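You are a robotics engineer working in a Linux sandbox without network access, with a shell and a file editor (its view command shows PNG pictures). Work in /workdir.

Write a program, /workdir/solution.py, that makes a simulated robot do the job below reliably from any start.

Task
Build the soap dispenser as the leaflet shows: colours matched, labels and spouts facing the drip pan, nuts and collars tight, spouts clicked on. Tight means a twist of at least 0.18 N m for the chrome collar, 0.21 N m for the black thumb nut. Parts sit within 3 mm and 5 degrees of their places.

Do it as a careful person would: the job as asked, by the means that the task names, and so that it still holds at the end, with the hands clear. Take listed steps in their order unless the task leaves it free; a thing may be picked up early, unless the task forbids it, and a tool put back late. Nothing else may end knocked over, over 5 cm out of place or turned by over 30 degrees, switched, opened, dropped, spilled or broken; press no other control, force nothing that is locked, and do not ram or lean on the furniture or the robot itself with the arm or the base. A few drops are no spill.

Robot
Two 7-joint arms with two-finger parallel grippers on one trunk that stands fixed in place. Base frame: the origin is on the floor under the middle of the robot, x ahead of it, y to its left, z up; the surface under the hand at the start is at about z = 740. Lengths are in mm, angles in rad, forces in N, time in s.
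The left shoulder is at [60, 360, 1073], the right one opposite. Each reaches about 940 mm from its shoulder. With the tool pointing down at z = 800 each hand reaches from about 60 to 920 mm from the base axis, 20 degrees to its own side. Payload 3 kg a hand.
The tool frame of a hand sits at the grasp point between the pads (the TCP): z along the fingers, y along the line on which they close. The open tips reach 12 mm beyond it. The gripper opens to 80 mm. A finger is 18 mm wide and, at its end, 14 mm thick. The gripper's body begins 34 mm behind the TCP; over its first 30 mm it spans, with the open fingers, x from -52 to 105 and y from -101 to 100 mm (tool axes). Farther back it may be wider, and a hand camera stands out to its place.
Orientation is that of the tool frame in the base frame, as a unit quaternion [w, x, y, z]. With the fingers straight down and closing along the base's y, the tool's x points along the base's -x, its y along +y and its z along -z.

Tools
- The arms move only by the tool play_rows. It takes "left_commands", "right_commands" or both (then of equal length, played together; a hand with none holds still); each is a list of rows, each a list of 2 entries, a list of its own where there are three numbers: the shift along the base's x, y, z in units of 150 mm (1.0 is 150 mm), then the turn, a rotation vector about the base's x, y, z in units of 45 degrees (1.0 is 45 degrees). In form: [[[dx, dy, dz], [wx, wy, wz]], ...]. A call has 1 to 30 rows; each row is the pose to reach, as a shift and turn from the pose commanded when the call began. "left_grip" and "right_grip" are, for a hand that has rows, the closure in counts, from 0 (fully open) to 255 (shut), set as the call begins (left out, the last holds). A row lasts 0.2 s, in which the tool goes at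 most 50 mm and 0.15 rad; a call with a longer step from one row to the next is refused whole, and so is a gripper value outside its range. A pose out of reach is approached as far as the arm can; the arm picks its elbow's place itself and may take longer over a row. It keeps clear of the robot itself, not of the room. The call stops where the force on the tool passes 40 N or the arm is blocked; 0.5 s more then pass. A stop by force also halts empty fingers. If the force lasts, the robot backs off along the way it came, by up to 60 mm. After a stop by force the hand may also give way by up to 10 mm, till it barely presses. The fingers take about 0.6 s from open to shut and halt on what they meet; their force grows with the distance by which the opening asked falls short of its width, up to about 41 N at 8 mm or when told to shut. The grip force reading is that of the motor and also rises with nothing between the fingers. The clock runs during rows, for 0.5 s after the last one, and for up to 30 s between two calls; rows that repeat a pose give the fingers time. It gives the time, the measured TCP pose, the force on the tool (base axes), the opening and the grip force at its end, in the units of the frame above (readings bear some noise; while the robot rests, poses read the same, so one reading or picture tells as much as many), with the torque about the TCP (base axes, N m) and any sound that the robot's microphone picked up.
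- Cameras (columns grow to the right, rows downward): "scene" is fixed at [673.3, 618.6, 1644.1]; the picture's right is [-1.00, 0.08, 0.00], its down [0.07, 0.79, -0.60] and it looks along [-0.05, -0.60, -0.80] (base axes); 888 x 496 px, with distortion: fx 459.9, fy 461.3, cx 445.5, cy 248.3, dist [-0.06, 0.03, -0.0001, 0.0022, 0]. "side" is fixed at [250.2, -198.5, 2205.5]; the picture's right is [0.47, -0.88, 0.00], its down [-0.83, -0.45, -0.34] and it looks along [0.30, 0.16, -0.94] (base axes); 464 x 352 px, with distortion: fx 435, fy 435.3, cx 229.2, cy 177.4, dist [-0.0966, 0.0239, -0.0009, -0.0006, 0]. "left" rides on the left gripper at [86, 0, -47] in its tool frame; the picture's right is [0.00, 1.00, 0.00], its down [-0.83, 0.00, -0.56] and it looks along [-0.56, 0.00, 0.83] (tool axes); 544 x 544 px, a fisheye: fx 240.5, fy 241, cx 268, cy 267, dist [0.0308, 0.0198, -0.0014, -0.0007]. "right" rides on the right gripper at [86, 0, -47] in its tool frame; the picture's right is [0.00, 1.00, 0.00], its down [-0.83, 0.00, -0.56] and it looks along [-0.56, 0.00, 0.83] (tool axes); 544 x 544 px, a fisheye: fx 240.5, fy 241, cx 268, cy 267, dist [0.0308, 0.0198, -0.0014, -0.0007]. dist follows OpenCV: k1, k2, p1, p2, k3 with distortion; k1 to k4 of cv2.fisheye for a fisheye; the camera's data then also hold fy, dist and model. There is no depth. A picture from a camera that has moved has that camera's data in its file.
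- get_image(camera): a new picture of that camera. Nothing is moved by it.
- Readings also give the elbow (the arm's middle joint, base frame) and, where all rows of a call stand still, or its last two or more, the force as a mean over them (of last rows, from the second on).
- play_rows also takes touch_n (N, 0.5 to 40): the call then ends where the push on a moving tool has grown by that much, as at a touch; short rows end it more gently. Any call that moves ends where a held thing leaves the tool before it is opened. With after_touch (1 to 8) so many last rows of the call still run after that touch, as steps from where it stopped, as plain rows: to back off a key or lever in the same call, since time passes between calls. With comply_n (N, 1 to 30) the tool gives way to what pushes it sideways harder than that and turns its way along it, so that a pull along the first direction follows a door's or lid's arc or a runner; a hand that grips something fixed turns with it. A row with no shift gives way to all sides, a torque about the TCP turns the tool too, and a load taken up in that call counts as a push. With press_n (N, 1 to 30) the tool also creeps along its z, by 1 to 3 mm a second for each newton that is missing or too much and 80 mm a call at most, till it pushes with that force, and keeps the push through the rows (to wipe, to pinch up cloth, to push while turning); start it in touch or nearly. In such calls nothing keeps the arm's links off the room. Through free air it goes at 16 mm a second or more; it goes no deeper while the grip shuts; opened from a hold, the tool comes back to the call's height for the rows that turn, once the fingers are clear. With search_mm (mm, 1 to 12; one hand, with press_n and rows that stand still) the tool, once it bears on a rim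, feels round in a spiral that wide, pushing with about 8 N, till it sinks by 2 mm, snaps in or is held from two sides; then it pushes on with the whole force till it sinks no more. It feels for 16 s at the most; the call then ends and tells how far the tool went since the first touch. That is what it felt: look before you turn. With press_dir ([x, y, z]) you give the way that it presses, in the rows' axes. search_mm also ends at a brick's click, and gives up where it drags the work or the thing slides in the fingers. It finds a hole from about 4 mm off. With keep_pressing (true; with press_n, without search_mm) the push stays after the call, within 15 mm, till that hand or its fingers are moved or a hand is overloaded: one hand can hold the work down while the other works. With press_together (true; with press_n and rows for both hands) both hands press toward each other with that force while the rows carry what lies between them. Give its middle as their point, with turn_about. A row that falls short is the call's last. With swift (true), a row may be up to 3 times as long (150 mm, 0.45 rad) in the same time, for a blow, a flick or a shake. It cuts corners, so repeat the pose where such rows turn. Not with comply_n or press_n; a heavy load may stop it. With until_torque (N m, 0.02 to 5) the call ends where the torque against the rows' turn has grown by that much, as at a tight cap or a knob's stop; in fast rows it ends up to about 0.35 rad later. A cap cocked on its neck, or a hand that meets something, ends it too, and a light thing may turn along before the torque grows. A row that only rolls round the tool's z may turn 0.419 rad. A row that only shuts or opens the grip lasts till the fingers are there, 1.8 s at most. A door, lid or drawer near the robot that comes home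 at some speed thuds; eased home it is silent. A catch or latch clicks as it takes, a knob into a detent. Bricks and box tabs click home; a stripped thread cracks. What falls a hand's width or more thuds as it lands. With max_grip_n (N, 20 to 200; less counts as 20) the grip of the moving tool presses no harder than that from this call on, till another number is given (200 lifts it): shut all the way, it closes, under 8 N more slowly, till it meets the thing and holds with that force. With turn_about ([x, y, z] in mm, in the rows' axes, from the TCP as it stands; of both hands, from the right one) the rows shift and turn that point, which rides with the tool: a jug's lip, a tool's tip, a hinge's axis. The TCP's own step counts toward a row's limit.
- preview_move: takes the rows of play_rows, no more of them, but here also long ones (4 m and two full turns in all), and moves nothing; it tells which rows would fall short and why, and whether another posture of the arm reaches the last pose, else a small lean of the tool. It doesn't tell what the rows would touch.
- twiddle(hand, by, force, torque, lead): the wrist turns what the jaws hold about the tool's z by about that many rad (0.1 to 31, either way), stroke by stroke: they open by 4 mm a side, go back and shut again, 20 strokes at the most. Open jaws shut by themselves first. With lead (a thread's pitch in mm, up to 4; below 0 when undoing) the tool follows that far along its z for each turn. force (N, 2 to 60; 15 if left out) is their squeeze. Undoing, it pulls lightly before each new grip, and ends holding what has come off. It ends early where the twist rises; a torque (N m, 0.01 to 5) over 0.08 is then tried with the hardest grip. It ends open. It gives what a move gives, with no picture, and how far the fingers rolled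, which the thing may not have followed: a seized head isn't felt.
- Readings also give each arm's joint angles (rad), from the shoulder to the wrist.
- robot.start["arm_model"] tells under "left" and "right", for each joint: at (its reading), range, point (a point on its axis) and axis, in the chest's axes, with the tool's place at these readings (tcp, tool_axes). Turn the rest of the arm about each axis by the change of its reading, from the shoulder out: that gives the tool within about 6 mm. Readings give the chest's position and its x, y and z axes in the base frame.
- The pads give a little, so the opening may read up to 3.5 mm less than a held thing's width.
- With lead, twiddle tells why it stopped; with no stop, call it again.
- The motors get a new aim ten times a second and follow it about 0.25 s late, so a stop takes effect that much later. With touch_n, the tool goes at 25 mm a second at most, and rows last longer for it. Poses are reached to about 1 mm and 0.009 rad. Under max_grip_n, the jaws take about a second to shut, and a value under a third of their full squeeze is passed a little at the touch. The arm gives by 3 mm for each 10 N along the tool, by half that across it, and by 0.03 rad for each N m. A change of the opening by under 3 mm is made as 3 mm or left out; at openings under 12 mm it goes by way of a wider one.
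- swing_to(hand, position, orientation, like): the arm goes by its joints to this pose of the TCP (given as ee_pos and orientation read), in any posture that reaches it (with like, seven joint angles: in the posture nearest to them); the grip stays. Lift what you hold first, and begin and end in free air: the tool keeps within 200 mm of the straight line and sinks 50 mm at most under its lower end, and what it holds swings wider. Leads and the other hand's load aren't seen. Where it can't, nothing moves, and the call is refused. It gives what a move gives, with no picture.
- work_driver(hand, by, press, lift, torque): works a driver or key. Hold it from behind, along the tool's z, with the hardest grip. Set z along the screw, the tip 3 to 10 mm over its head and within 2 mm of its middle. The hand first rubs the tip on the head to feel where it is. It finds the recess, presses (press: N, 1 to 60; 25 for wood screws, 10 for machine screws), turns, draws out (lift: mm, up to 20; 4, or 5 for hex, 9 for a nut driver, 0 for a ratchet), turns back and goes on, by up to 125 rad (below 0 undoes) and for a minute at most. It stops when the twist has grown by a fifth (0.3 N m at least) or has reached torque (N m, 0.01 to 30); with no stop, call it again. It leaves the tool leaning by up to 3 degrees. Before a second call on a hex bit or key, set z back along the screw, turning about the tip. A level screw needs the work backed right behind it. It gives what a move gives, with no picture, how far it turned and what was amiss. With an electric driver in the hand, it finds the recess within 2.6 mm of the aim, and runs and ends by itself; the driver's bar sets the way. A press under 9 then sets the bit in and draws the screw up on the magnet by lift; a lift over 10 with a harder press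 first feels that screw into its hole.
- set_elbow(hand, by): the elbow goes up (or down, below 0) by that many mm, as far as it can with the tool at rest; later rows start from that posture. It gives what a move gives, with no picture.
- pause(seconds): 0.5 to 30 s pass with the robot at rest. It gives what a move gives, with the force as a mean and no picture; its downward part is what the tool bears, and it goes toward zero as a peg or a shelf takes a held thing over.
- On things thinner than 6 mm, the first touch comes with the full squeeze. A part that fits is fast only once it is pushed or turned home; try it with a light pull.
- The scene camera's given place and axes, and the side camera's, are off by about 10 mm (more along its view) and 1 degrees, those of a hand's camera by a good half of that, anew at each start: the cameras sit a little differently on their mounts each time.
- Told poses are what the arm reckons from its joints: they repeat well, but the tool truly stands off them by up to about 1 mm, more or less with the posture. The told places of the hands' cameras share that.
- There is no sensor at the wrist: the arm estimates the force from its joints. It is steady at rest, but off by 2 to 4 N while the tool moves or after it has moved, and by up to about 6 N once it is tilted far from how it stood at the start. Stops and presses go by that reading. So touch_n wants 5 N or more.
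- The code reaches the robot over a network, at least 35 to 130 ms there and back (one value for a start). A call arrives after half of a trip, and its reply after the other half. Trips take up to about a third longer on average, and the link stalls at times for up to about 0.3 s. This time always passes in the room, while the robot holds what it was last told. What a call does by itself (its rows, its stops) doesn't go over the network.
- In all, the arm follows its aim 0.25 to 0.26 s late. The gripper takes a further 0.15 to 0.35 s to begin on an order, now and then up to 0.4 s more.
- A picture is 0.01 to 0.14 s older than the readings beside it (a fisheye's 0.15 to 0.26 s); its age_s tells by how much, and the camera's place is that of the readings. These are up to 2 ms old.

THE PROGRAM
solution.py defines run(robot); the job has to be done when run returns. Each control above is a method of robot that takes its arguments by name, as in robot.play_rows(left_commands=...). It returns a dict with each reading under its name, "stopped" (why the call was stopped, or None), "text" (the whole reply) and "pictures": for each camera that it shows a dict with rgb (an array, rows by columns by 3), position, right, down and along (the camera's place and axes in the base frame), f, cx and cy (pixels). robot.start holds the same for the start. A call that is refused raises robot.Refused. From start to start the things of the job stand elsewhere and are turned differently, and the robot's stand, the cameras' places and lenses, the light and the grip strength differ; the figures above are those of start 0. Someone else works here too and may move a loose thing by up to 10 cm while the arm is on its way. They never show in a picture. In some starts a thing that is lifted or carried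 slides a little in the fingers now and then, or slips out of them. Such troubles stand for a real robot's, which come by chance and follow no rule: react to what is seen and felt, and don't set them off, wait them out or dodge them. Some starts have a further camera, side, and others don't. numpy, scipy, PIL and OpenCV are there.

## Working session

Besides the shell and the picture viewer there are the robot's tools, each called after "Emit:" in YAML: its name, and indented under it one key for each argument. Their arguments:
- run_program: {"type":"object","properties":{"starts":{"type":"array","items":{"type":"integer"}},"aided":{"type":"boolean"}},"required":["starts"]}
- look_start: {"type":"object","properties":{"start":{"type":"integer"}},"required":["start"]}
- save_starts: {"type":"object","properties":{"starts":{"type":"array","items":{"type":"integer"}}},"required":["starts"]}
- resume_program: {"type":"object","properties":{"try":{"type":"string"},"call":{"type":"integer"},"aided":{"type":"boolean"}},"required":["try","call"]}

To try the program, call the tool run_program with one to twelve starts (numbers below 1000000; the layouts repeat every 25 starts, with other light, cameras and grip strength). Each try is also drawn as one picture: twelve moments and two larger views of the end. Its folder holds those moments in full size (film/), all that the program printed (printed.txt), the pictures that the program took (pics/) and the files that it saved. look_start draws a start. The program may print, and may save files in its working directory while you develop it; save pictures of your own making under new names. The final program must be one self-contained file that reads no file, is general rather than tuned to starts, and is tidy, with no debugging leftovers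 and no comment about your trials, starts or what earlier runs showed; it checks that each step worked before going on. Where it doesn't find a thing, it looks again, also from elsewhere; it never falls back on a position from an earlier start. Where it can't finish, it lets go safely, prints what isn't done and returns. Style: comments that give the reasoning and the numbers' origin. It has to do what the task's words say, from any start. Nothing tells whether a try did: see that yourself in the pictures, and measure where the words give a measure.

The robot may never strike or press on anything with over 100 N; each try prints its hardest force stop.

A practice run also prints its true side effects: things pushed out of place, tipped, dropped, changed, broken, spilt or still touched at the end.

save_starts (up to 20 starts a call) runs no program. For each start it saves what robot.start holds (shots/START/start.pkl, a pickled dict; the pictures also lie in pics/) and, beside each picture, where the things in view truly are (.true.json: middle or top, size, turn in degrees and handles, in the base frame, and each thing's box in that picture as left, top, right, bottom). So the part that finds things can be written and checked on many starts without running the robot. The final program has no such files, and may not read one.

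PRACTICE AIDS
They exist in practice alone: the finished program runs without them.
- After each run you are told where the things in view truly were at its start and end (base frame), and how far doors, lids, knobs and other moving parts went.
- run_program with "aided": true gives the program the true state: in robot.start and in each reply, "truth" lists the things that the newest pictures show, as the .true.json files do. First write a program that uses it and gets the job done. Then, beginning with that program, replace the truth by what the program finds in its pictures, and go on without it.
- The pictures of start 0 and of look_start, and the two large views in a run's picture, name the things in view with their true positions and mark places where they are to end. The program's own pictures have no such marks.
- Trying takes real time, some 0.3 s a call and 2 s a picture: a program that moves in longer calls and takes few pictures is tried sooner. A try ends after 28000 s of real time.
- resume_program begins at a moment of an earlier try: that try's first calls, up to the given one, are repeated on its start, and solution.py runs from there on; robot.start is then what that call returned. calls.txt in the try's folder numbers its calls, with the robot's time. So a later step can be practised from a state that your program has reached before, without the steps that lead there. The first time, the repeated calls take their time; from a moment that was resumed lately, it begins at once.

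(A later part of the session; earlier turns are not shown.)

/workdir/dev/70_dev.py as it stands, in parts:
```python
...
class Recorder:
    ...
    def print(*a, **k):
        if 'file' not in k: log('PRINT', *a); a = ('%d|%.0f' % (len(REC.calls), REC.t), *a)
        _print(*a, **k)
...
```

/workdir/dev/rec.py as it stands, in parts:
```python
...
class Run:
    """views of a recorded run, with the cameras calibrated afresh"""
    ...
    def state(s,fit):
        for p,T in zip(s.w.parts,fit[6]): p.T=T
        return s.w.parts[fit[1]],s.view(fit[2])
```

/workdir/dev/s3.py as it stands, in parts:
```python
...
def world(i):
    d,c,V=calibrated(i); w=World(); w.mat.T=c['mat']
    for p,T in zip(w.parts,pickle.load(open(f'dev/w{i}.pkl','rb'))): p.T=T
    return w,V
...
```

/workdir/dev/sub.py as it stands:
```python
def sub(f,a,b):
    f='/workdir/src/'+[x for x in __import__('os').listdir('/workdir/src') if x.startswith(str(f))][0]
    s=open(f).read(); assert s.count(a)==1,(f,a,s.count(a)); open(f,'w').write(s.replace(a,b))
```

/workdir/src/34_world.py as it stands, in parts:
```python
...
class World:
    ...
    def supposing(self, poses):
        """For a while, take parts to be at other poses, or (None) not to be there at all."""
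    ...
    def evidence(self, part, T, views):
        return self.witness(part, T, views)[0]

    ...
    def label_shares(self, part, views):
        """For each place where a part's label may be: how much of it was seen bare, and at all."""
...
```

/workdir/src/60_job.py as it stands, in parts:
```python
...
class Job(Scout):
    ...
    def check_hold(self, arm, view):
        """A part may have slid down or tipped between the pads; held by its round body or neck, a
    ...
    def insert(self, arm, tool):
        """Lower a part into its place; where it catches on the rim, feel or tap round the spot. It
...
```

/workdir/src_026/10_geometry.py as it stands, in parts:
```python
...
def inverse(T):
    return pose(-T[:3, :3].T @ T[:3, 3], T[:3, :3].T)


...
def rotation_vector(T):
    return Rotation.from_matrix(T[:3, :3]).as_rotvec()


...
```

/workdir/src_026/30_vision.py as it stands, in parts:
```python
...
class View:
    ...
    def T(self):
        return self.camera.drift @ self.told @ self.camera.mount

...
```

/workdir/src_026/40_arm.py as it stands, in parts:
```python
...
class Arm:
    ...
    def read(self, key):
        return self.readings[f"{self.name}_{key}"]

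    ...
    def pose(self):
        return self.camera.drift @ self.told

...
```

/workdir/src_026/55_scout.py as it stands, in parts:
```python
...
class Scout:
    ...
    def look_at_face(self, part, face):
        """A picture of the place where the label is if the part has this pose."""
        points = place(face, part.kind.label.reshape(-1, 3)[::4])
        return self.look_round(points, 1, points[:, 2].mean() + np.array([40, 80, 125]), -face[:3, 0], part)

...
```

```bash
cd /workdir && python - <<'EOF'
import sys; sys.path.insert(0,'dev')
from sub import sub
sub(60, '''        tip = 1 if part in self.world.tiles else 5               # too little of a tile shows to tell that
''', '''        tip = 5 if part.kind.radius > 45 else 1                  # a picture tells that only of a long part
''')
sub(60, '''            if world.label_shares(part, views)[0, 1] < 0.15:
                views = self.look_at_face(part, part.T)
            bare, weight = world.label_shares(part, views)[0]
''', '''            bare, weight = world.label_shares(part, views)[0]
            if weight < 0.15 or bare > 0.2 * weight:
                bare, weight = world.label_shares(part, views + self.look_at_face(part, part.T))[0]
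''')
sub(34, '''            elif part.kind.name == "tile" and weight.min() > 0.9:                # only close-ups show its letters
''', '''            elif square_on > 0.3 and weight.min() > 0.9:         # only close-ups show a tile's letters
''')
EOF
cat > dev/h10.py <<'EOF'
exec(open('/workdir/dev/rec.py').read())
import sys,collections
for run in sys.argv[1:]:
    R=Run(run); w=R.w; groups=collections.OrderedDict()
    for x in R.fits:
        if x[0]=='check_hold' and w.parts[x[1]].kind.name in ('spout',): groups.setdefault((x[1],x[2]),x)
    for (pi,n),f in groups.items():
        R.cache.clear(); part,view=R.state(f); arm=R.job.arms[R.pics[n][1]=='right']
        arm.part,arm.width=part,23.5; arm.hold=h0=inverse(arm.pose)@f[3]
        R.job.check_hold(arm,view); T=arm.pose@arm.hold
        with w.supposing({part:T}): e=w.evidence(part,T,[view]); e0=w.evidence(part,f[3],[view])
        print(run,n,part.name,'e %.2f>%.2f'%(e0,e),(T[:3,3]-f[3][:3,3]).round(1),np.degrees(rotation_vector(T@inverse(f[3]))).round(1))
EOF
grep -c "fit check_hold .spout" runs/028_start222/log.txt; (python dev/h10.py 028_start221 028_start218 028_start219 & python dev/h10.py 028_start222 028_start220 028_start224 ; wait) 2>&1 | tail -40
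```

```text
35
028_start221 149 green spout e 0.46>0.46 [0. 0. 0.] [ 0. -0. -0.]
028_start221 150 green spout e 0.55>0.55 [0. 0. 0.] [ 0. -0.  0.]
028_start221 159 green spout e 0.46>0.46 [ 0. -0.  0.] [ 0. -0. -0.]
028_start221 162 orange spout e 0.47>0.81 [-0.2 -0.3  0.6] [-0.9  0.6  6. ]
028_start221 168 orange spout e 0.22>0.53 [ 0.6 -0.1  1.7] [-0.1 -0.3  2.9]
028_start221 171 purple spout e 0.12>0.34 [-0.5  0.3  0. ] [-0.   0.6 -6.4]
028_start218 128 green spout e 0.20>0.54 [-0.5 -0.1  0.7] [-0.3  0.9 -0.2]
028_start218 131 orange spout e 0.48>0.48 [0. 0. 0.] [ 0. -0.  0.]
028_start218 134 purple spout e 0.42>0.52 [0.1 0.1 0.3] [ 0. -0. -3.]
028_start218 140 purple spout e 0.18>0.34 [-0.   0.2  0.5] [ 0.2 -0.6  2.7]
028_start218 143 purple spout e 0.32>0.32 [0. 0. 0.] [ 0. -0.  0.]
028_start219 104 green spout e 0.36>0.36 [-0. -0. -0.] [-0.  0.  0.]
028_start219 107 orange spout e 0.49>0.49 [0. 0. 0.] [-0.  0.  0.]
028_start219 113 purple spout e 0.33>0.33 [-0.  0.  0.] [-0.  0. -0.]
028_start219 119 purple spout e 0.46>0.46 [ 0.  0. -0.] [-0. -0.  0.]
028_start222 158 green spout e 0.29>0.50 [0.6 0.2 1.4] [ 0.4 -1.1 -0.1]
028_start222 159 green spout e 0.63>0.63 [ 0. -0.  0.] [-0.  0. -0.]
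028_start222 168 green spout e 0.39>0.39 [0. 0. 0.] [0. 0. 0.]
028_start222 171 orange spout e 0.40>0.40 [0. 0. 0.] [-0.  0.  0.]
028_start222 172 orange spout e 0.53>0.53 [0. 0. 0.] [0. 0. 0.]
028_start222 181 orange spout e 0.60>0.60 [-0.  0.  0.] [-0. -0. -0.]
028_start222 184 purple spout e 0.47>0.47 [ 0. -0.  0.] [-0.  0. -0.]
028_start220 107 green spout e 0.57>0.57 [0. 0. 0.] [ 0. -0. -0.]
028_start220 110 orange spout e 0.44>0.44 [ 0. -0.  0.] [ 0. -0. -0.]
028_start220 116 orange spout e 0.15>0.59 [-0.  -0.3  1.4] [ 0.  -0.1  3.3]
028_start220 119 purple spout e 0.48>0.48 [-0.  0.  0.] [0. 0. 0.]
028_start224 64 orange spout e 0.07>0.38 [-0.2 -0.6  3.1] [-0. -0. -3.]
028_start224 124 green spout e 0.11>0.11 [0. 0. 0.] [ 0.  0. -0.]
028_start224 127 green spout e 0.20>0.45 [-1.1  0.1  1.8] [ 0.6  1.9 -2.3]
028_start224 130 green spout e 0.39>0.39 [0. 0. 0.] [ 0. -0.  0.]
028_start224 137 orange spout e 0.09>0.57 [-0.1 -0.1  1.5] [-0.1  0.3 -0. ]
028_start224 140 purple spout e 0.42>0.42 [0. 0. 0.] [-0.  0.  0.]
```

```bash
cd /workdir && grep -n "base \|fit verify\|PLAN\|fit approach\|fit begin b" runs/028_start219/log.txt | head -48 | cut -c1-130
```

```text
35:50|73   fit begin base e0.59 d -0.1,0.0,-0.0 r -0.0,0.0,-0.0  pic 17
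36:50|73   fit begin bar e0.86 d -0.0,-0.0,-0.1 r 0.0,-0.0,-0.0  pic 17
52:50|73 PLAN pan 622.9,-160.4,755.0 t0  right lean 0>0 w2/16 final cost 0.5
55:53|108   fit approach pan e0.89 d 0.1,-0.0,0.0 r -0.0,-0.0,0.0  pic 18
56:53|108   fit approach pan e0.86 d -0.0,0.1,-0.0 r 0.0,-0.0,-0.0  pic 18
57:53|108   fit approach pan e0.81 d -0.0,-0.4,-0.0 r 0.0,-0.0,-0.0  pic 18
68:59|117   base check_host e0.76 d -0.2,-0.1 r-0.19 783.1,-160.4 pic 19
74:65|124   fit verify pan e0.90 d 0.2,-0.5,0.0 r -0.2,0.0,0.2  pic 20
82:77|153   base confirm e0.84 d -0.1,0.8 r0.13 783.2,-159.5 pic 23
83:77|153   fit verify pan e0.89 d 0.5,0.0,0.2 r 0.2,-0.1,0.2  pic 23
100:77|153 PLAN grid 612.7,-374.8,757.4 t1  right lean 1>0 w4/16 final cost 0.6
105:82|167   fit approach grid e0.71 d -0.0,0.0,-0.0 r -0.0,0.0,-0.6  pic 24
106:82|167   fit approach grid e0.54 d -0.0,-0.0,-0.0 r -0.0,0.0,-0.0  pic 24
107:82|167   fit approach grid e0.53 d 0.0,-0.1,-0.0 r -0.0,0.0,0.0  pic 24
108:82|167   fit approach grid e0.56 d -0.4,-0.9,-0.0 r -0.0,0.0,-0.0  pic 24
109:82|167   fit approach grid e0.59 d 0.4,1.0,-0.0 r -0.0,0.0,0.0  pic 24
120:88|176   base check_host e0.70 d 1.0,-1.1 r-0.22 784.3,-161.4 pic 25
156:123|218   fit verify grid e0.66 d -1.1,-0.4,0.1 r 0.2,0.0,-0.9  pic 26
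163:134|246   base confirm e0.89 d -0.3,0.8 r-0.83 783.0,-159.5 pic 29
164:134|246   fit verify grid e0.66 d -0.7,0.7,0.6 r -0.3,0.0,0.1  pic 29
202:136|253 PLAN gtile 627.9,185.1,762.0 t0  left lean 21>21 w44/56 final cost 6.9
204:138|257   fit approach gtile e0.62 d 0.0,-0.3,0.0 r -0.0,-0.0,0.1  pic 31
215:144|267   base check_host e0.69 d 0.3,0.3 r0.13 783.3,-159.2 pic 32
223:152|276   fit verify gtile e0.72 d 0.4,-0.9,0.1 r 0.0,0.0,-0.4  pic 33
227:160|296   base confirm e0.58 d -0.1,0.1 r0.22 782.9,-159.3 pic 36
228:160|296   fit verify gtile e0.64 d -0.8,-0.9,0.1 r -0.0,-0.1,-0.4  pic 36
235:162|301 PLAN otile 627.9,45.1,762.0 t0  right lean 21>21 w44/56 final cost 5.9
239:166|312   fit approach otile e0.81 d 0.1,-0.4,0.2 r 0.0,-0.0,-0.1  pic 38
250:172|322   base check_host e0.61 d -1.0,-0.8 r-0.08 782.0,-160.3 pic 39
281:203|358   fit verify otile e0.68 d 1.3,-1.3,0.1 r -0.0,0.0,0.5  pic 40
288:214|385   base confirm e0.71 d 0.1,0.0 r-0.05 783.1,-159.4 pic 43
289:214|385   fit verify otile e0.80 d 0.7,-1.1,0.1 r 0.0,-0.1,1.6  pic 43
295:216|390 PLAN ptile 627.9,115.3,762.1 t0  right lean 21>21 w44/56 final cost 4.4
299:220|403   fit approach ptile e0.71 d 0.2,-0.6,0.2 r 0.0,-0.0,-0.0  pic 45
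310:226|413   base check_host e0.65 d -0.8,-1.0 r-0.26 782.2,-160.5 pic 46
341:257|449   fit verify ptile e0.74 d 1.6,-1.7,0.1 r -0.0,0.0,0.4  pic 47
347:267|475   base confirm e0.72 d 0.2,-0.1 r-0.04 783.2,-159.6 pic 50
348:267|475   fit verify ptile e0.57 d 1.3,-1.0,0.1 r 0.0,0.0,-0.3  pic 50
352:267|475 PLAN bar 871.6,-160.3,762.4 t0 aside right lean 14>14 w46/58 to 635.2,-386.3 cost 16.0
356:271|492   fit approach bar e0.84 d -0.3,-0.1,0.0 r -0.0,-0.0,-0.1  pic 51
357:271|492   fit approach bar e0.60 d -0.0,0.1,0.0 r 0.0,-0.0,-0.1  pic 51
358:271|492   fit approach bar e0.56 d 0.0,-0.3,0.0 r -0.0,-0.0,0.0  pic 51
374:282|513 PLAN gflask 698.1,164.9,803.8 t0  right lean 7>7 w48/64 final cost 3.0
376:285|524   fit approach gflask e0.65 d -0.0,-0.1,0.3 r -0.0,0.0,0.1  pic 53
388:292|537   base check_host e0.74 d -0.3,-0.7 r-0.19 782.7,-160.2 pic 54
395:299|546   fit verify gflask e0.61 d -1.0,-0.5,0.0 r 0.0,-0.1,-0.3  pic 55
402:303|557 PLAN oflask 697.3,72.8,803.9 t0  right lean 0>0 w24/44 final cost 1.6
406:307|571   fit approach oflask e0.77 d 0.0,0.2,0.3 r 0.1,-0.0,0.1  pic 57
```

```bash
cd /workdir && ls src && cat src/10_geometry.py && cat src/50_plan.py
```

```text
10_geometry.py
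20_parts.py
30_vision.py
32_search.py
34_world.py
40_arm.py
50_plan.py
55_scout.py
60_job.py
import contextlib
import copy
import itertools
import types

import cv2
import numpy as np
from scipy import ndimage
from scipy.optimize import linprog
from scipy.spatial.transform import Rotation
from scipy.stats import siegelslopes

# --------------------------------------------------------------------------------------------
# Geometry. Lengths are in mm, angles in degrees unless said otherwise; a pose is a 4 x 4 matrix.
# --------------------------------------------------------------------------------------------

X, Y, Z = np.eye(3)


def unit(v):
    v = np.asarray(v, float)
    return v / (np.linalg.norm(v, axis=-1, keepdims=True) + 1e-12)


def pose(position=(0, 0, 0), axes=np.eye(3)):
    T = np.eye(4)
    T[:3, :3], T[:3, 3] = axes, position
    return T


def shift(*by):
    return pose(by if len(by) == 3 else by[0])


def raised(T, by):
    return shift(0, 0, by) @ T


def turn(axis, degrees):
    return pose(axes=Rotation.from_rotvec(unit(axis) * np.radians(degrees)).as_matrix())


def inverse(T):
    return pose(-T[:3, :3].T @ T[:3, 3], T[:3, :3].T)


def place(T, points):
    return np.asarray(points, float) @ T[:3, :3].T + T[:3, 3]


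def about(point, T):
    """The motion T, with its turn taken about a point instead of the origin."""
    return shift(point) @ T @ shift(-np.asarray(point, float))


def screw(step):
    """The pose for a shift (mm) and a rotation vector (rad), given as six numbers."""
    return pose(step[:3], Rotation.from_rotvec(step[3:6]).as_matrix())


def rotation_vector(T):
    return Rotation.from_matrix(T[:3, :3]).as_rotvec()


def unscrew(T):
    return np.r_[T[:3, 3], rotation_vector(T)]


def angle_between(a, b):
    return np.degrees(np.arccos(np.clip(unit(a) @ unit(b), -1, 1)))


def swing(a, b):
    """The shortest turn that takes direction a to direction b."""
    axis = np.cross(a, b)
    if np.linalg.norm(axis) < 1e-9:
        axis = np.cross(a, X if abs(unit(a)[0]) < 0.9 else Y)
    return turn(axis, angle_between(a, b))


def apart(A, B):
    """How far two poses differ: (mm, degrees)."""
    return np.linalg.norm(A[:3, 3] - B[:3, 3]), np.degrees(np.linalg.norm(rotation_vector(inverse(A) @ B)))


def heading(v):
    return np.degrees(np.arctan2(v[1], v[0]))


def wrap(degrees):
    return (degrees + 180) % 360 - 180


class Solids:
    """Boxes and cylinders (round about their z). They hide things and stand in the hand's way."""

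    def __init__(self, frames=(), halves=(), rounds=(), fillets=()):
        self.frames = np.array(frames, float).reshape(-1, 4, 4)
        self.halves = np.array(halves, float).reshape(-1, 3)
        self.rounds = np.array(rounds, bool)
        self.fillets = np.array(fillets, float)

    def __add__(self, other):
        return Solids(*(np.concatenate([getattr(self, k), getattr(other, k)])
                        for k in ("frames", "halves", "rounds", "fillets")))

    def at(self, T):
        return Solids(T @ self.frames, self.halves, self.rounds, self.fillets)

    def only(self, keep):
        return Solids(self.frames[keep], self.halves[keep], self.rounds[keep], self.fillets[keep])

    def local(self, points):
        return (points[None] - self.frames[:, None, :3, 3]) @ self.frames[:, :3, :3]

    def distance(self, points):
        """For each point, the distance to the nearest solid; below 0 inside one."""
        if not len(self.frames) or not len(points):
            return np.full(len(points), 1e3)
        p = np.abs(self.local(points))
        q = p - self.halves[:, None]
        r = self.rounds
        q[r, :, 0] = np.hypot(p[r, :, 0], p[r, :, 1]) - self.halves[r, :1]
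        q[r, :, 1] = -1e3
        outside = np.sqrt((np.maximum(q, 0) ** 2).sum(-1))
        return (outside + np.minimum(q.max(-1), 0)).min(0)

    def cut(self, points, ends, grow):
        """Where the ways from the points to the ends enter and leave each solid, from 0 to 1."""
        half = np.maximum(self.halves + np.reshape(grow, (-1, 1)), 0.05)[:, None]
        a = self.local(points)
        d = self.local(ends) - a
        d[np.abs(d) < 1e-9] = 1e-9
        t0, t1 = (-half - a) / d, (half - a) / d
        enter, leave = np.minimum(t0, t1).max(-1), np.maximum(t0, t1).min(-1)
        r = self.rounds
        if r.any():
            aa, dd = a[r, :, :2], d[r, :, :2]
            qa, qb = (dd * dd).sum(-1), (aa * dd).sum(-1)
            disc = qb * qb - qa * ((aa * aa).sum(-1) - half[r, :, 0] ** 2)
            root = np.sqrt(np.maximum(disc, 0))
            enter[r] = np.where(disc > 0, np.maximum(enter[r], (-qb - root) / qa), np.inf)
            leave[r] = np.minimum(leave[r], (-qb + root) / qa)
        return enter, leave

    def hide(self, points, eye, grow=0.0):
        """Which of the points cannot be seen from the eye."""
        if not len(self.frames) or not len(points):
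            return np.zeros(len(points), bool)
        # Only solids near the bundle of sight lines need the exact test.
        middle = points.mean(0)
        to_eye = eye - middle
        centres = self.frames[:, :3, 3] - middle
        along = np.clip(centres @ to_eye / (to_eye @ to_eye), 0, 1)
        off = np.linalg.norm(centres - along[:, None] * to_eye, axis=1)
        spread = np.linalg.norm(points - middle, axis=1).max()
        near = self.only(off < spread + np.linalg.norm(self.halves, axis=1) + abs(grow))
        # A solid shrinks by a little more than its fillet takes off a corner (0.3 r), so that it
        # does not hide its own edges.
        enter, leave = near.cut(points, eye[None], grow - 0.2 - 0.32 * near.fillets)
        return ((enter < leave) & (leave > 0) & (enter < 1)).any(0)

    def skin(self, spacing):
        """Points spread over the solids' surfaces."""
        out = []
        for frame, half, is_round in zip(self.frames, self.halves, self.rounds):
            axes = [np.linspace(-h, h, int(np.ceil(2 * h / spacing)) + 1) for h in half]
            if is_round:
                rings = [(half[0], z) for z in axes[2]]
                rings += [(r, z) for r in np.arange(0, half[0] - 1, spacing) for z in (-half[2], half[2])]
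                for r, z in rings:
                    a = np.linspace(0, 2 * np.pi, int(2 * np.pi * r / spacing) + 4, endpoint=False)
                    out.append(place(frame, np.stack([r * np.cos(a), r * np.sin(a), z + 0 * a], 1)))
            else:
                p = np.stack(np.meshgrid(*axes), -1).reshape(-1, 3)
                out.append(place(frame, p[(np.abs(p) > half - 1e-6).any(1)]))
        return np.concatenate(out) if out else np.zeros((0, 3))


class Shape:
    """A part's model: points along the edges that pictures show, and the solids it is made of.

    Each edge point has a tangent, the normals of the two faces that meet there, and a radius by
    which the edge is rounded. The side of a cylinder is its axis with that radius and no faces.
    """

    def __init__(self, spacing=2.5):
        self.spacing = spacing
        self.edges = np.zeros((0, 14))
        self.solids = Solids()

    def add(self, points, tangent, face1, face2, radius=0.0, crease=True):
        n = len(points)
        columns = [np.broadcast_to(c, (n, 3)) for c in (points, tangent, face1, face2)]
        self.edges = np.vstack([self.edges, np.column_stack(columns + [np.full(n, radius), np.full(n, crease)])])

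    def line(self, a, b, face1, face2, radius=0.0, crease=True):
        a, b = np.array(a, float), np.array(b, float)
        n = max(1, int(np.linalg.norm(b - a) / self.spacing + 0.537))
        self.add(a + np.outer((np.arange(n) + 0.5) / n, b - a), unit(b - a), face1, face2, radius, crease)

    def ring(self, radius, z, up, outward=1, fillet=0.0, centre=(0, 0), crease=True):
        """The rim of a cylinder's end (facing up or down), or of a hole in it (outward = -1)."""
        n = max(10, int(2 * np.pi * radius / self.spacing + 0.537))
        a = (np.arange(n) + 0.5) * 2 * np.pi / n
        out = np.stack([np.cos(a), np.sin(a), 0 * a], 1)
        self.add(out * (radius - outward * fillet) + [*centre, z - up * fillet], np.cross(Z, out),
                 outward * out, up * Z, fillet, crease)

    def block(self, low, high, fillet=0.0, frame=np.eye(4), is_round=False):
        low, high = np.array(low, float), np.array(high, float)
        self.solids += Solids([frame @ shift((low + high) / 2)], [(high - low) / 2], [is_round], [fillet])

    def box(self, low, high, fillet=0.0, frame=np.eye(4), crease=True, foot=True, solid=True):
        if solid:
            self.block(low, high, fillet, frame)
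        inner = np.array([np.add(low, fillet), np.subtract(high, fillet)], float)
        for k, i, j in itertools.product(range(3), range(2), range(2)):
            u, v = (k + 1) % 3, (k + 2) % 3
            ends = inner.copy()
            ends[:, u], ends[:, v] = inner[i, u], inner[j, v]
            if foot or ends[1, 2] > inner[0, 2]:
                self.line(*place(frame, ends), (2 * i - 1) * frame[:3, u], (2 * j - 1) * frame[:3, v], fillet, crease)

    def cylinder(self, radius, z0, z1, fillet=0.0, centre=(0, 0), ends=(-1, 1), sides=True):
        cx, cy = centre
        self.block((cx - radius, cy - radius, z0), (cx + radius, cy + radius, z1), fillet, is_round=True)
        for up in ends:
            self.ring(radius, z1 if up > 0 else z0, up, 1, fillet, centre)
        if sides:
            bottom, top = (cx, cy, z0 + fillet), (cx, cy, z1 - fillet)
            self.line(bottom, top, 0 * Z, 0 * Z, radius)
            self.line(top, bottom, 0 * Z, 0 * Z, radius)

    def join(self, other, T):
        e = other.edges
        turned = [e[:, k:k + 3] @ T[:3, :3].T for k in (3, 6, 9)]
        self.edges = np.vstack([self.edges, np.column_stack([place(T, e[:, :3]), *turned, e[:, 12:]])])
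        self.solids += other.solids.at(T)

    def contour(self, T, eye):
        """The edges that face the eye: points, tangents, outward normals, and which are outline."""
        e = self.edges
        points, tangent, face1, face2, radius = e[:, :3], e[:, 3:6], e[:, 6:9], e[:, 9:12], e[:, 12:13]
        sight = place(inverse(T), eye) - points
        across = sight - tangent * (sight * tangent).sum(1, keepdims=True)
        side = unit(np.cross(tangent, sight))
        both = face1 + face2
        side[(side * both).sum(1) < 0] *= -1
        front1, front2 = (face1 * sight).sum(1) > 0, (face2 * sight).sum(1) > 0
        outline = (front1 != front2) | ~both.any(1)
        # A rounded edge shows where the sight line grazes it.
        sine = np.minimum(radius / np.linalg.norm(across, axis=1, keepdims=True), 0.9)
        grazed = side * np.sqrt(1 - sine ** 2) + unit(across) * sine
        points = points + radius * np.where(outline[:, None], grazed, unit(both))
        keep = outline | (front1 & front2 & (e[:, 13] > 0))
        R = T[:3, :3]
        return place(T, points[keep]), tangent[keep] @ R.T, side[keep] @ R.T, outline[keep], np.flatnonzero(keep)


# --------------------------------------------------------------------------------------------
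# Planning: which hand takes a part how, and where it is set down on the way if need be.
# --------------------------------------------------------------------------------------------

HOVER = 65.0                 # over a grasp by this much, the hand's camera has the part in its middle
DESCENT = 20.0               # mm a row: in the 0.25 s that a stop takes, the arm's give then adds under 50 N


def grip(point, below, width, headings, most, spare=(16, 10), cost=0.0, rest=0, fine=90, inward=9, aside=(0,), rolls=(0,)):
    """A family of grips on a part that rests in the given way.

    The pads meet at the point (in the part's frame) and reach no more than `below` under it. They
    close along y turned by a heading, and the tool leans about that line by up to `most`. The
    jaws open by `spare` more than the width. Only leans up to `fine` may fit the part into place.
    To get a part out of a corner, the pads may also stand aside (mm) or close askew (degrees).
    """
    return types.SimpleNamespace(**locals())


ALONG_X, ALONG_Y = (90, 270), (0, 180)
ACROSS_ARM = (0, 20, 160, 180, 200, 340)
ASKEW = (40, 140, 220, 320)                # a pad then pushes the spout's arm round by some degrees
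CORNER = dict(cost=2, fine=-1, aside=(0, -6, 6), rolls=(0, -12, 12))
GRIPS = {
    # The pan's wall is pinched: beside the tile slots there is no room for a finger outside it.
    "pan": [grip((-22, y, 10), 4, 2.5, ALONG_X, 42, (14,), abs(y) / 25) for y in (0, -35, 35)]
           + [grip((0, y, 9), 6, 47, ALONG_X, 42, cost=2, fine=-1) for y in (0, -35, 35)]
           + [grip((0, -93.5, 9.5), 4.5, 2.5, ALONG_Y, 42, (14,), 3, fine=-1)],
    # By its tab, with the finger tips over the rim of the pan that it goes into; or across its width.
    "grid": [grip((0, 0, 16), 4, 4, ALONG_X, 42, (12,))]
            + [grip((0, y, 5), below, 39, ALONG_X, 42, (12, 8), 2 + abs(y) / 30 + (below < 3), fine=-1)
               for y in (0, -25, 25, -50, 50, -75, 75) for below in (4, 1.5)],
    # By its ends, with the tips clear of the pocket's lip behind its slot. Pinched by its faces, it
    # would lean over between the pads.
    "tile": [grip((-2, 0, 22), 6, 44, ALONG_Y, 42, (12, 8)), grip((0, 0, 6), 6, 44, ALONG_Y, 56, (12, 8), rest=3, fine=-1),
             *(grip((0, 0, z), 1.5, 44, ALONG_Y, 56, (12, 8), 1, rest) for rest in (1, 2) for z in (21, 25))],
    "flask": [grip((0, 0, 102), 9, 24, range(0, 360, 15), 63, (20, 12), 0.5, fine=42),
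              grip((0, 0, 79), 8, 48, range(0, 360, 90), 49),
              *(grip((0, 0, z), 9, 48, range(0, 360, 90), 126, cost=1, fine=56) for z in (64, 35)),
              grip((0, 0, 45), 9, 48, range(0, 360, 90), 126, (10,), 2, fine=-1, aside=(-8, 8))],
    # Where it lies at the start, only fingers in its holes can lean far enough to reach it.
    "bar": [grip((0, y, 3), 2.7, 42, ALONG_X, 21, (14, 10), abs(y) / 18) for y in (0, -36, 36)]
           + [grip((0, -36, 2.5), below, 46, ALONG_Y, 28, (12,), 3, fine=-1) for below in (2.1, 5.5)],
    "nut": [grip((0, 0, 10), 7, 27, (0,), 49, fine=21), grip((0, 0, 10), 7, 27, ALONG_X, 42, rest=1, fine=-1),
            grip((0, 0, 10), 5, 27, (0,), 42, rest=2, fine=-1)],
    "pump": [grip((0, 0, 20), 7.5, 8, (0,), 42, (16,)), grip((0, 0, 24), 7, 8, ALONG_X, 49, (16,), 2, 1)],
    "collar": [grip((0, 0, 11), 6, 34, (0,), 49, fine=21), grip((0, 0, 9), 7, 34, ALONG_X, 49, rest=1, fine=-1),
               grip((0, 0, 7), 6, 34, (0,), 49, rest=2, fine=-1)],
    # One that lies on its side is taken from the tip of its arm to its back, to turn it about that
    # arm, or by its ends, to bring it to where there is room for that.
    "spout": [grip((0, 0, 14), 7, 23.5, ACROSS_ARM, 42, fine=28), grip((0, 0, 14), 7, 23.5, ASKEW, 42, cost=1, fine=-1)]
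             + [grip((-22.9, y, 15), below, 69.3, ALONG_X, 49, (10.7,), rest=rest, fine=-1, inward=5.5)
< truncated lines 322-409 >
...ef):
        """How awkward it is to bring the hand straight down to each tool pose; infinite if it can't be done."""
        cost = np.full(len(tools), np.inf)
        k = np.flatnonzero(arm.reaches(tools) & arm.reaches(raised(tools, rise)) & (tools[:, 2, 2] < -0.45))
        for k in np.array_split(k, len(k) // 200 + 1):
            points = self.hand_points(arm, tools[k], *(np.broadcast_to(w, len(tools))[k] for w in (width, opening)))
            fingers, body = points[:, :self.fingers], points[:, self.fingers:]
            clear = [(p[..., 2] - relief.at(p, margin)).min(1, initial=1e3) > over
                     for p, margin, over in ((fingers, 2, 0.1), (body, 4, 3), (fingers, 6, 0.1), (body, 12, 8))]
            length, degrees, _ = arm.posture(tools[k])
            awkward = (np.degrees(np.arccos(np.clip(-tools[k, 2, 2], -1, 1))) / 10 + 1.5 * ~clear[2] + 1.0 * ~clear[3]
                       + np.maximum(1 - length / 15, 0) + np.maximum(1.5 - degrees / 20, 0) + np.abs(arm.twist(tools[k])) / 300)
            cost[k] = np.where(clear[0] & clear[1], awkward, np.inf)
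        return cost

    def ways(self, grasps, poses, rise, relief, wanted=True, letting_go=False):
        """For a part at any of the poses (pose, grasp, 4, 4): the least cost by arm and grasp, and
        the pose that has it."""
        poses = np.broadcast_to(poses, (len(poses), len(grasps.T), 4, 4))
        opening = np.minimum(grasps.opening, grasps.width + 12) if letting_go else grasps.opening
        cost = np.full((len(self.arms), *poses.shape[:2]), np.inf)
        for a, arm in enumerate(self.arms):
            g = np.flatnonzero(np.broadcast_to(wanted, (len(self.arms), len(grasps.T)))[a])
            if len(g):
                tools = (poses[:, g] @ grasps.T[g]).reshape(-1, 4, 4)
                widths = (np.tile(w[g], len(poses)) for w in (grasps.width, opening))
                cost[a][:, g] = self.cost(arm, tools, *widths, rise, relief).reshape(len(poses), -1)
        return cost.min(1) + grasps.cost, poses[cost.argmin(1), np.arange(len(grasps.T))]

    @staticmethod
    def rise(part, T, relief):
        """How far a part has to come up from this pose to be free of what is round it."""
        skin = place(T, part.kind.skin)
        return max((relief.at(skin, 4) - skin[:, 2]).max(), 5)

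    def spots(self, part, rest, relief, away):
        """Free places on the mat for a part that rests so, where both hands get at it best, each
        with a cost for being cramped or near the points in `away`. What can't stand goes into a holder."""
        if rest[2, 2] > 0.9 and not part.kind.stands:
            return [(T @ turn(Z, yaw), 0) for T in self.world.holders(part) for yaw in (0, 180)
                    if not len(away) or np.linalg.norm(place(T, part.kind.middle) - part.middle) > 25]
        mat = self.world.mat.T
        room = Relief(Solids(), distance_to(np.abs(relief.z - mat[2, 3]) > 0.5))
        centres = place(mat, np.stack(np.meshgrid(np.arange(-145, 60, 8.0), np.arange(-370, 371, 16.0), [0.0]), -1).reshape(-1, 3))
        # The hand's body reaches about 100 mm to each side of what it takes.
        near = np.maximum(150 - np.linalg.norm(centres[:, None, :2] - np.reshape(away, (-1, 3))[:, :2], axis=2).min(1, initial=150), 0)
        farther_arm = np.max([np.linalg.norm((centres - arm.shoulder)[:, :2], axis=1) for arm in self.arms], axis=0)
        rest = shift(-place(rest, part.kind.middle) * [1, 1, 0]) @ rest
        outline = place(rest, part.kind.skin[::len(part.kind.skin) // 120 + 1])
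        yaws = np.arange(0, 360 if rest[2, 2] ** 2 < 0.99 else 360 / part.kind.fold if part.kind.fold else 1, 30)
        found = []
        for yaw in yaws + heading(mat[:3, 0]):
            free = room.at(centres[:, None] + place(turn(Z, yaw), outline)).min(1)
            merit = np.where(free > 5 + part.kind.radius / 25, 3 * np.minimum(free, 30) - np.maximum(farther_arm, 740) - 10 * near, -np.inf)
            for _ in range(3 if len(yaws) > 6 else 6):
                k = merit.argmax()
                if merit[k] > -np.inf:
                    found.append((shift(centres[k]) @ turn(Z, yaw) @ rest, max(1.5 - free[k] / 14, 0) + near[k] / 10))
                merit[np.linalg.norm(centres - centres[k], axis=1) < 70] = -np.inf
        return found

    @staticmethod
    def tipped(kind, grasps, T, degrees):
        """The part at a pose, tipped about each grasp's closing line and standing on its edge. To lay
        it down, that line is also made level, or the lower finger would reach the mat first."""
        R, closing = np.zeros((len(grasps.T), 4, 4)) + np.eye(4), grasps.T[:, :3, 1]
        levelling = np.cross(T[2, :3], closing) * (closing @ T[2, :3])[:, None] * (abs(T[2, 2]) < 0.5)
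        R[:, :3, :3] = (Rotation.from_rotvec(levelling) * Rotation.from_rotvec(closing * np.radians(degrees))).as_matrix()
        poses = T @ shift(kind.middle) @ R @ shift(-kind.middle)
        skin = kind.skin[::len(kind.skin) // 300 + 1]
        poses[:, 2, 3] = place(T, skin)[:, 2].min() - (poses[:, 2, :3] @ skin.T).min(1)
        return poses

    def take(self, part, relief, rough=False):
        """The grasps of a part's kind, and their costs and the part's pose for taking it where it is."""
        if part.kind not in self.grasps:
            self.grasps[part.kind] = Grasps(part.kind)
        grasps, rise = RoughGrasps(part, relief) if rough else self.grasps[part.kind], max(self.rise(part, part.T, relief) + 20, HOVER)
        # A round part that lies is given the turn about its axis that its grips were made for.
        T = part.T if part.kind.fold else part.T @ turn(Z, heading(part.T[2]) - 90)
        cost, start = self.ways(grasps, part.T[None, None] if rough else (T @ grasps.spins)[:, None], rise, relief)
        for tool in part.misses:
            cost += 4 * (np.abs(start @ grasps.T - tool)[..., :3, :3].max((-1, -2)) < 0.3)
        return grasps, cost, start

    def cheapest(self, grasps, cost, start, to, final):
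        """The move with the least cost of those given by arm and grasp, or None."""
        a, g = np.unravel_index(cost.argmin(), cost.shape)
        if np.isinf(cost[a, g]):
            return None
        return types.SimpleNamespace(arm=self.arms[a], start=start[a, g], to=to[a, g], final=final[a, g], cost=cost[a, g], grasp=grasps.T[g],
                                     width=grasps.width[g], opening=grasps.opening[g], rough=isinstance(grasps, RoughGrasps))

    def plan(self, part, goal, aside=False, away=()):
        """The next move that brings a part towards its goal, or None. With `aside`, it is to be
        set down on the mat in any case."""
        kind, relief = part.kind, self.world.relief(part)
        grasps, take, start = self.take(part, relief)
        if not np.isfinite(take).any():
            return None
        fit_in, to = self.ways(grasps, (goal @ grasps.spins)[:, None], self.rise(part, goal, relief) + 20, relief, grasps.fine, True)
        set_down, down_at = np.full(take.shape, np.inf), to.copy()
        direct = np.inf if aside else fit_in
        # Costs are worked out backwards from the goal: by way of one place on the mat, and failing
        # that by way of more. A part let go of on its edge, tipped by up to 24 degrees, falls onto its foot.
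        upright, plain = kind.rests[:1], grasps.cost < 2
        now = kind.nearest_rest(part.T)
        lying = [now] + [rest for rest in kind.unheld if rest[2, 2] < 0.75 and not np.allclose(rest, now)]
        further = [(lying, plain), ([now], False)] if part.T[2, 2] < -0.75 else [(lying if part.T[2, 2] < 0.75 else upright, False)]
        for rests, more in ((upright, False), (upright, plain), *further):
            if (take + direct).min() < self.STAGE + 2 or np.isfinite(take + set_down).any():
                break
            onward = np.minimum(fit_in, set_down)
            stages = [(crowded + self.STAGE + (self.ways(grasps, (T @ grasps.spins)[:, None], HOVER, relief, np.isfinite(onward))[0]
                                               + onward).min(), T) for rest in rests for T, crowded in self.spots(part, rest, relief, away)]
            for value, T in sorted(stages, key=lambda stage: stage[0])[:30]:
                turned_over = part.T[2, :3] @ T[2, :3] < 0.75 and kind.fold or part.T[2, 2] < 0.75 <= T[2, 2]
                for tip in (0, -12, 12, -24, 24) if turned_over and (kind.stands or T[2, 2] < 0.75) else (0,):
                    if np.isfinite(value):
                        poses = np.array([self.tipped(kind, grasps, S, tip) for S in T @ grasps.spins])
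                        cost, at = self.ways(grasps, poses, HOVER, relief, np.isfinite(take) | more, True)
                        cost += value + abs(tip) / 8
                        better = cost < set_down
                        set_down[better], down_at[better] = cost[better], at[better]
        final = direct <= set_down
        return self.cheapest(grasps, take + np.minimum(direct, set_down), start, np.where(final[..., None, None], to, down_at), final)

    def extricate(self, part, away):
        """A move that only gets a part out of a tight spot and into the open, leaning as it does. Or None."""
        relief = self.world.relief(part)
        grasps, take, start = self.take(part, relief, rough=True)
        spots = sorted(self.spots(part, part.kind.resting(pose(axes=part.T[:3, :3])), relief, [part.middle, *away]), key=lambda spot: spot[1])
        if not spots:
            return None
        # A finger may reach under the part's lowest point; it is then let go of from a little higher.
        poses = np.array([raised(T, up) for T, _ in spots[:12] for up in (0, 8, 16)])[:, None]
        set_down, to = self.ways(grasps, poses, HOVER, relief, take < np.sort(take, None)[:100][-1] + 0.01, True)
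        return self.cheapest(grasps, take + set_down, start, to, np.zeros(take.shape, bool))

    def push(self, arm, part):
        """Tool poses to begin and end a push on a small part with the tube of the pump in hand,
        which reaches where the hand's body has no room. Or None. It goes towards the nearest place
        that is 70 mm from all that is tall, and no farther from the robot than the base."""
        world, pump, skin = self.world, arm.part.kind.skin, place(part.T, part.kind.skin)
        with_it, without, floor = world.relief(), world.relief(part), skin[:, 2].min()
        cramped = distance_to(without.z > floor + 45) < 70
        cramped[int(world.base.T[0, 3]) - Relief.LOW[0]:] = True
        to_go = Relief(Solids(), distance_to(~cramped))
        foot = skin[skin[:, 2] < floor + 8]
        # The tube's end stays 5 mm over the ground: pushed that low, the part slides and doesn't tip.
        centre = np.r_[foot[:, :2].mean(0), floor + 5 - pump[:, 2].min()]
        clear = lambda points, relief, margin=2: (points[..., 2] > relief.at(points, margin)).all()
        pushes = []
        for way in (leaning(90, towards) for towards in range(0, 360, 6)):
            start, steps = centre - 17.5 * way, np.linspace(0, 32, 9)[:, None, None] * way
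            if clear(pump + start, with_it) and clear(pump + start + steps, without) and clear(foot + 2 * Z + steps, without, -1):
                pushes.append((to_go.at(centre + 30 * way), start, start + 35 * way))
        holds = np.array([turn(Z, spin) @ inverse(arm.hold) for spin in range(0, 360, 15)])
        for _, *ends in sorted(pushes, key=lambda push: push[0]):
            cost = sum(self.cost(arm, shift(end) @ holds, arm.width, arm.width, 45, with_it) for end in ends)
            if np.isfinite(cost).any():
                return [shift(end) @ holds[cost.argmin()] for end in ends]
        return None

    def crossing(self, arm, B, load, lowest, lane=np.inf):
        """The way to over a tool pose at the lowest height that clears everything by 15 mm: its rows,
        poses every 14 mm from its beginning on, and how high each of these would have to be at least."""
        relief, tops = self.world.relief(), [raised(T, max(lowest - T[2, 3], 0)) for T in (arm.pose, B)]
        for _ in range(6):
            tops = [arm.drawn_in(T) for T in tops]
            rows = arm.sweep(*tops, lane)
            fine = np.array(tops[:1] + [T for a, b in zip(tops[:1] + rows, rows) for T in between(a, b, 14, 4)])
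            points = np.concatenate([self.hand_points(arm, fine, arm.gap, arm.gap if len(load) else 80),
                                     load @ fine[:, :3, :3].transpose(0, 2, 1) + fine[:, None, :3, 3]], 1)
            need = fine[:, 2, 3] + (relief.at(points, 15) + 15 - points[..., 2]).max(1)
            if (need < fine[:, 2, 3] + 1).all():
                break
            tops = [raised(T, max(need[need > fine[:, 2, 3]].max() - T[2, 3], 0)) for T in tops]
        return rows, fine, np.maximum(need, lowest)

    def carry(self, arm, B, load, lowest, lane):
        """Poses along a way for a load, and how much harm a drop would do on it. The load rises only
        where it has to, by a slope that ends a good row early."""
        _, fine, need = self.crossing(arm, B, load, lowest, lane)
        k = np.arange(len(fine))
        need = np.max([(need - 14 * np.maximum(np.abs(k[:, None] - k) - 4, 0)).max(1), arm.pose[2, 3] - 14 * k, B[2, 3] - 14 * k[::-1]], axis=0)
        fine = np.array([arm.drawn_in(raised(T, min(z - T[2, 3], 0))) for T, z in zip(fine, need)])
        # What drops topples by half its height and bounces by some third of its fall. It is past
        # fetching off the table's front edge, and mostly so behind the base.
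        x, _, z = (load @ fine[:, :3, :3].transpose(0, 2, 1) + fine[:, None, :3, 3]).transpose(2, 0, 1)
        fall, x = z.min(1) - TABLE, x.mean(1) - self.world.mat.T[0, 3]
        scatter = 20 + np.ptp(z, axis=1) / 2 + fall / 3
        harm = sum(1 / (1 + np.exp(3 * room / scatter)) for room in (x + 194, 65 - x)) + fall / 400
        to_spare = arm.posture(fine)[1]
        strained = to_spare.min() < min(to_spare[0], to_spare[-1], 18) - 3
        return harm.mean() + len(fine) / 1000 + (strained and lane < np.inf), fine

    def route(self, arm, B, load=np.zeros((0, 3)), lowest=0.0):
        """Rows to a tool pose: straight up, across, and straight down. A load (points in the
        tool's frame) is carried low and over the open front of the mat as far as that can be done."""
        if len(load):
            lanes = self.world.mat.T[0, 3] - np.array([-np.inf, 30, 70, 110])
            fine = min((self.carry(arm, B, load, lowest, lane) for lane in lanes), key=lambda way: way[0])[1]
            across = arm.pace(fine)
        else:
            across, fine, _ = self.crossing(arm, B, load, lowest)
        # A row is repeated at each corner, or the arm would cut it.
        up = between(arm.pose, fine[0]) + [fine[0]] if apart(arm.pose, fine[0])[0] > 2 else []
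        down = [fine[-1]] + between(fine[-1], B, DESCENT) if apart(B, fine[-1])[0] > 0.01 else []
        return up + across + down
```

```bash
cd /workdir && bash mk.sh final && grep -n -i "start\b\|starts\|trial\|\brun\b\|runs\|tried\|debug\|todo\|print(" solution.py | grep "#\|\"\"\"\|print(" | cut -c1-170; python -m pyflakes solution.py 2>&1 | head; awk 'length>150' solution.py | wc -l; wc -l solution.py; cat mk.sh
```

```text
2531 solution.py
912:        self.retried = False               # whether its place has been measured anew
1389:        """Within 15 degrees of a joint's end the arm starts to give up position for turn."""
1523:    # Where it lies at the start, only fingers in its holes can lean far enough to reach it.
1951:        # in their holders. That is tried first; what isn't seen there is searched for like the rest.
2143:                print(f"{part.name}: {trouble}")
2260:        force reading can err by as much as a touch, so one that comes too early is tried again."""
2460:                    print(f"{part.name}: {trouble}")
2503:        # One that binds before its thread is run down is cocked, and is taken off again.
2525:        print(f"Stopped: {trouble}.")
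2531:    print("Not done: " + ", ".join(undone) + "." if undone else "The dispenser is built.")
python3.13: No module named pyflakes
1
2531 solution.py
cd /workdir; cat src/*.py > solution.py; [ "$1" = final ] || cat dev/70_dev.py >> solution.py; python -m pyflakes solution.py 2>/dev/null | head; python -c "compile(open('solution.py').read(),'s','exec')"; wc -l solution.py
```

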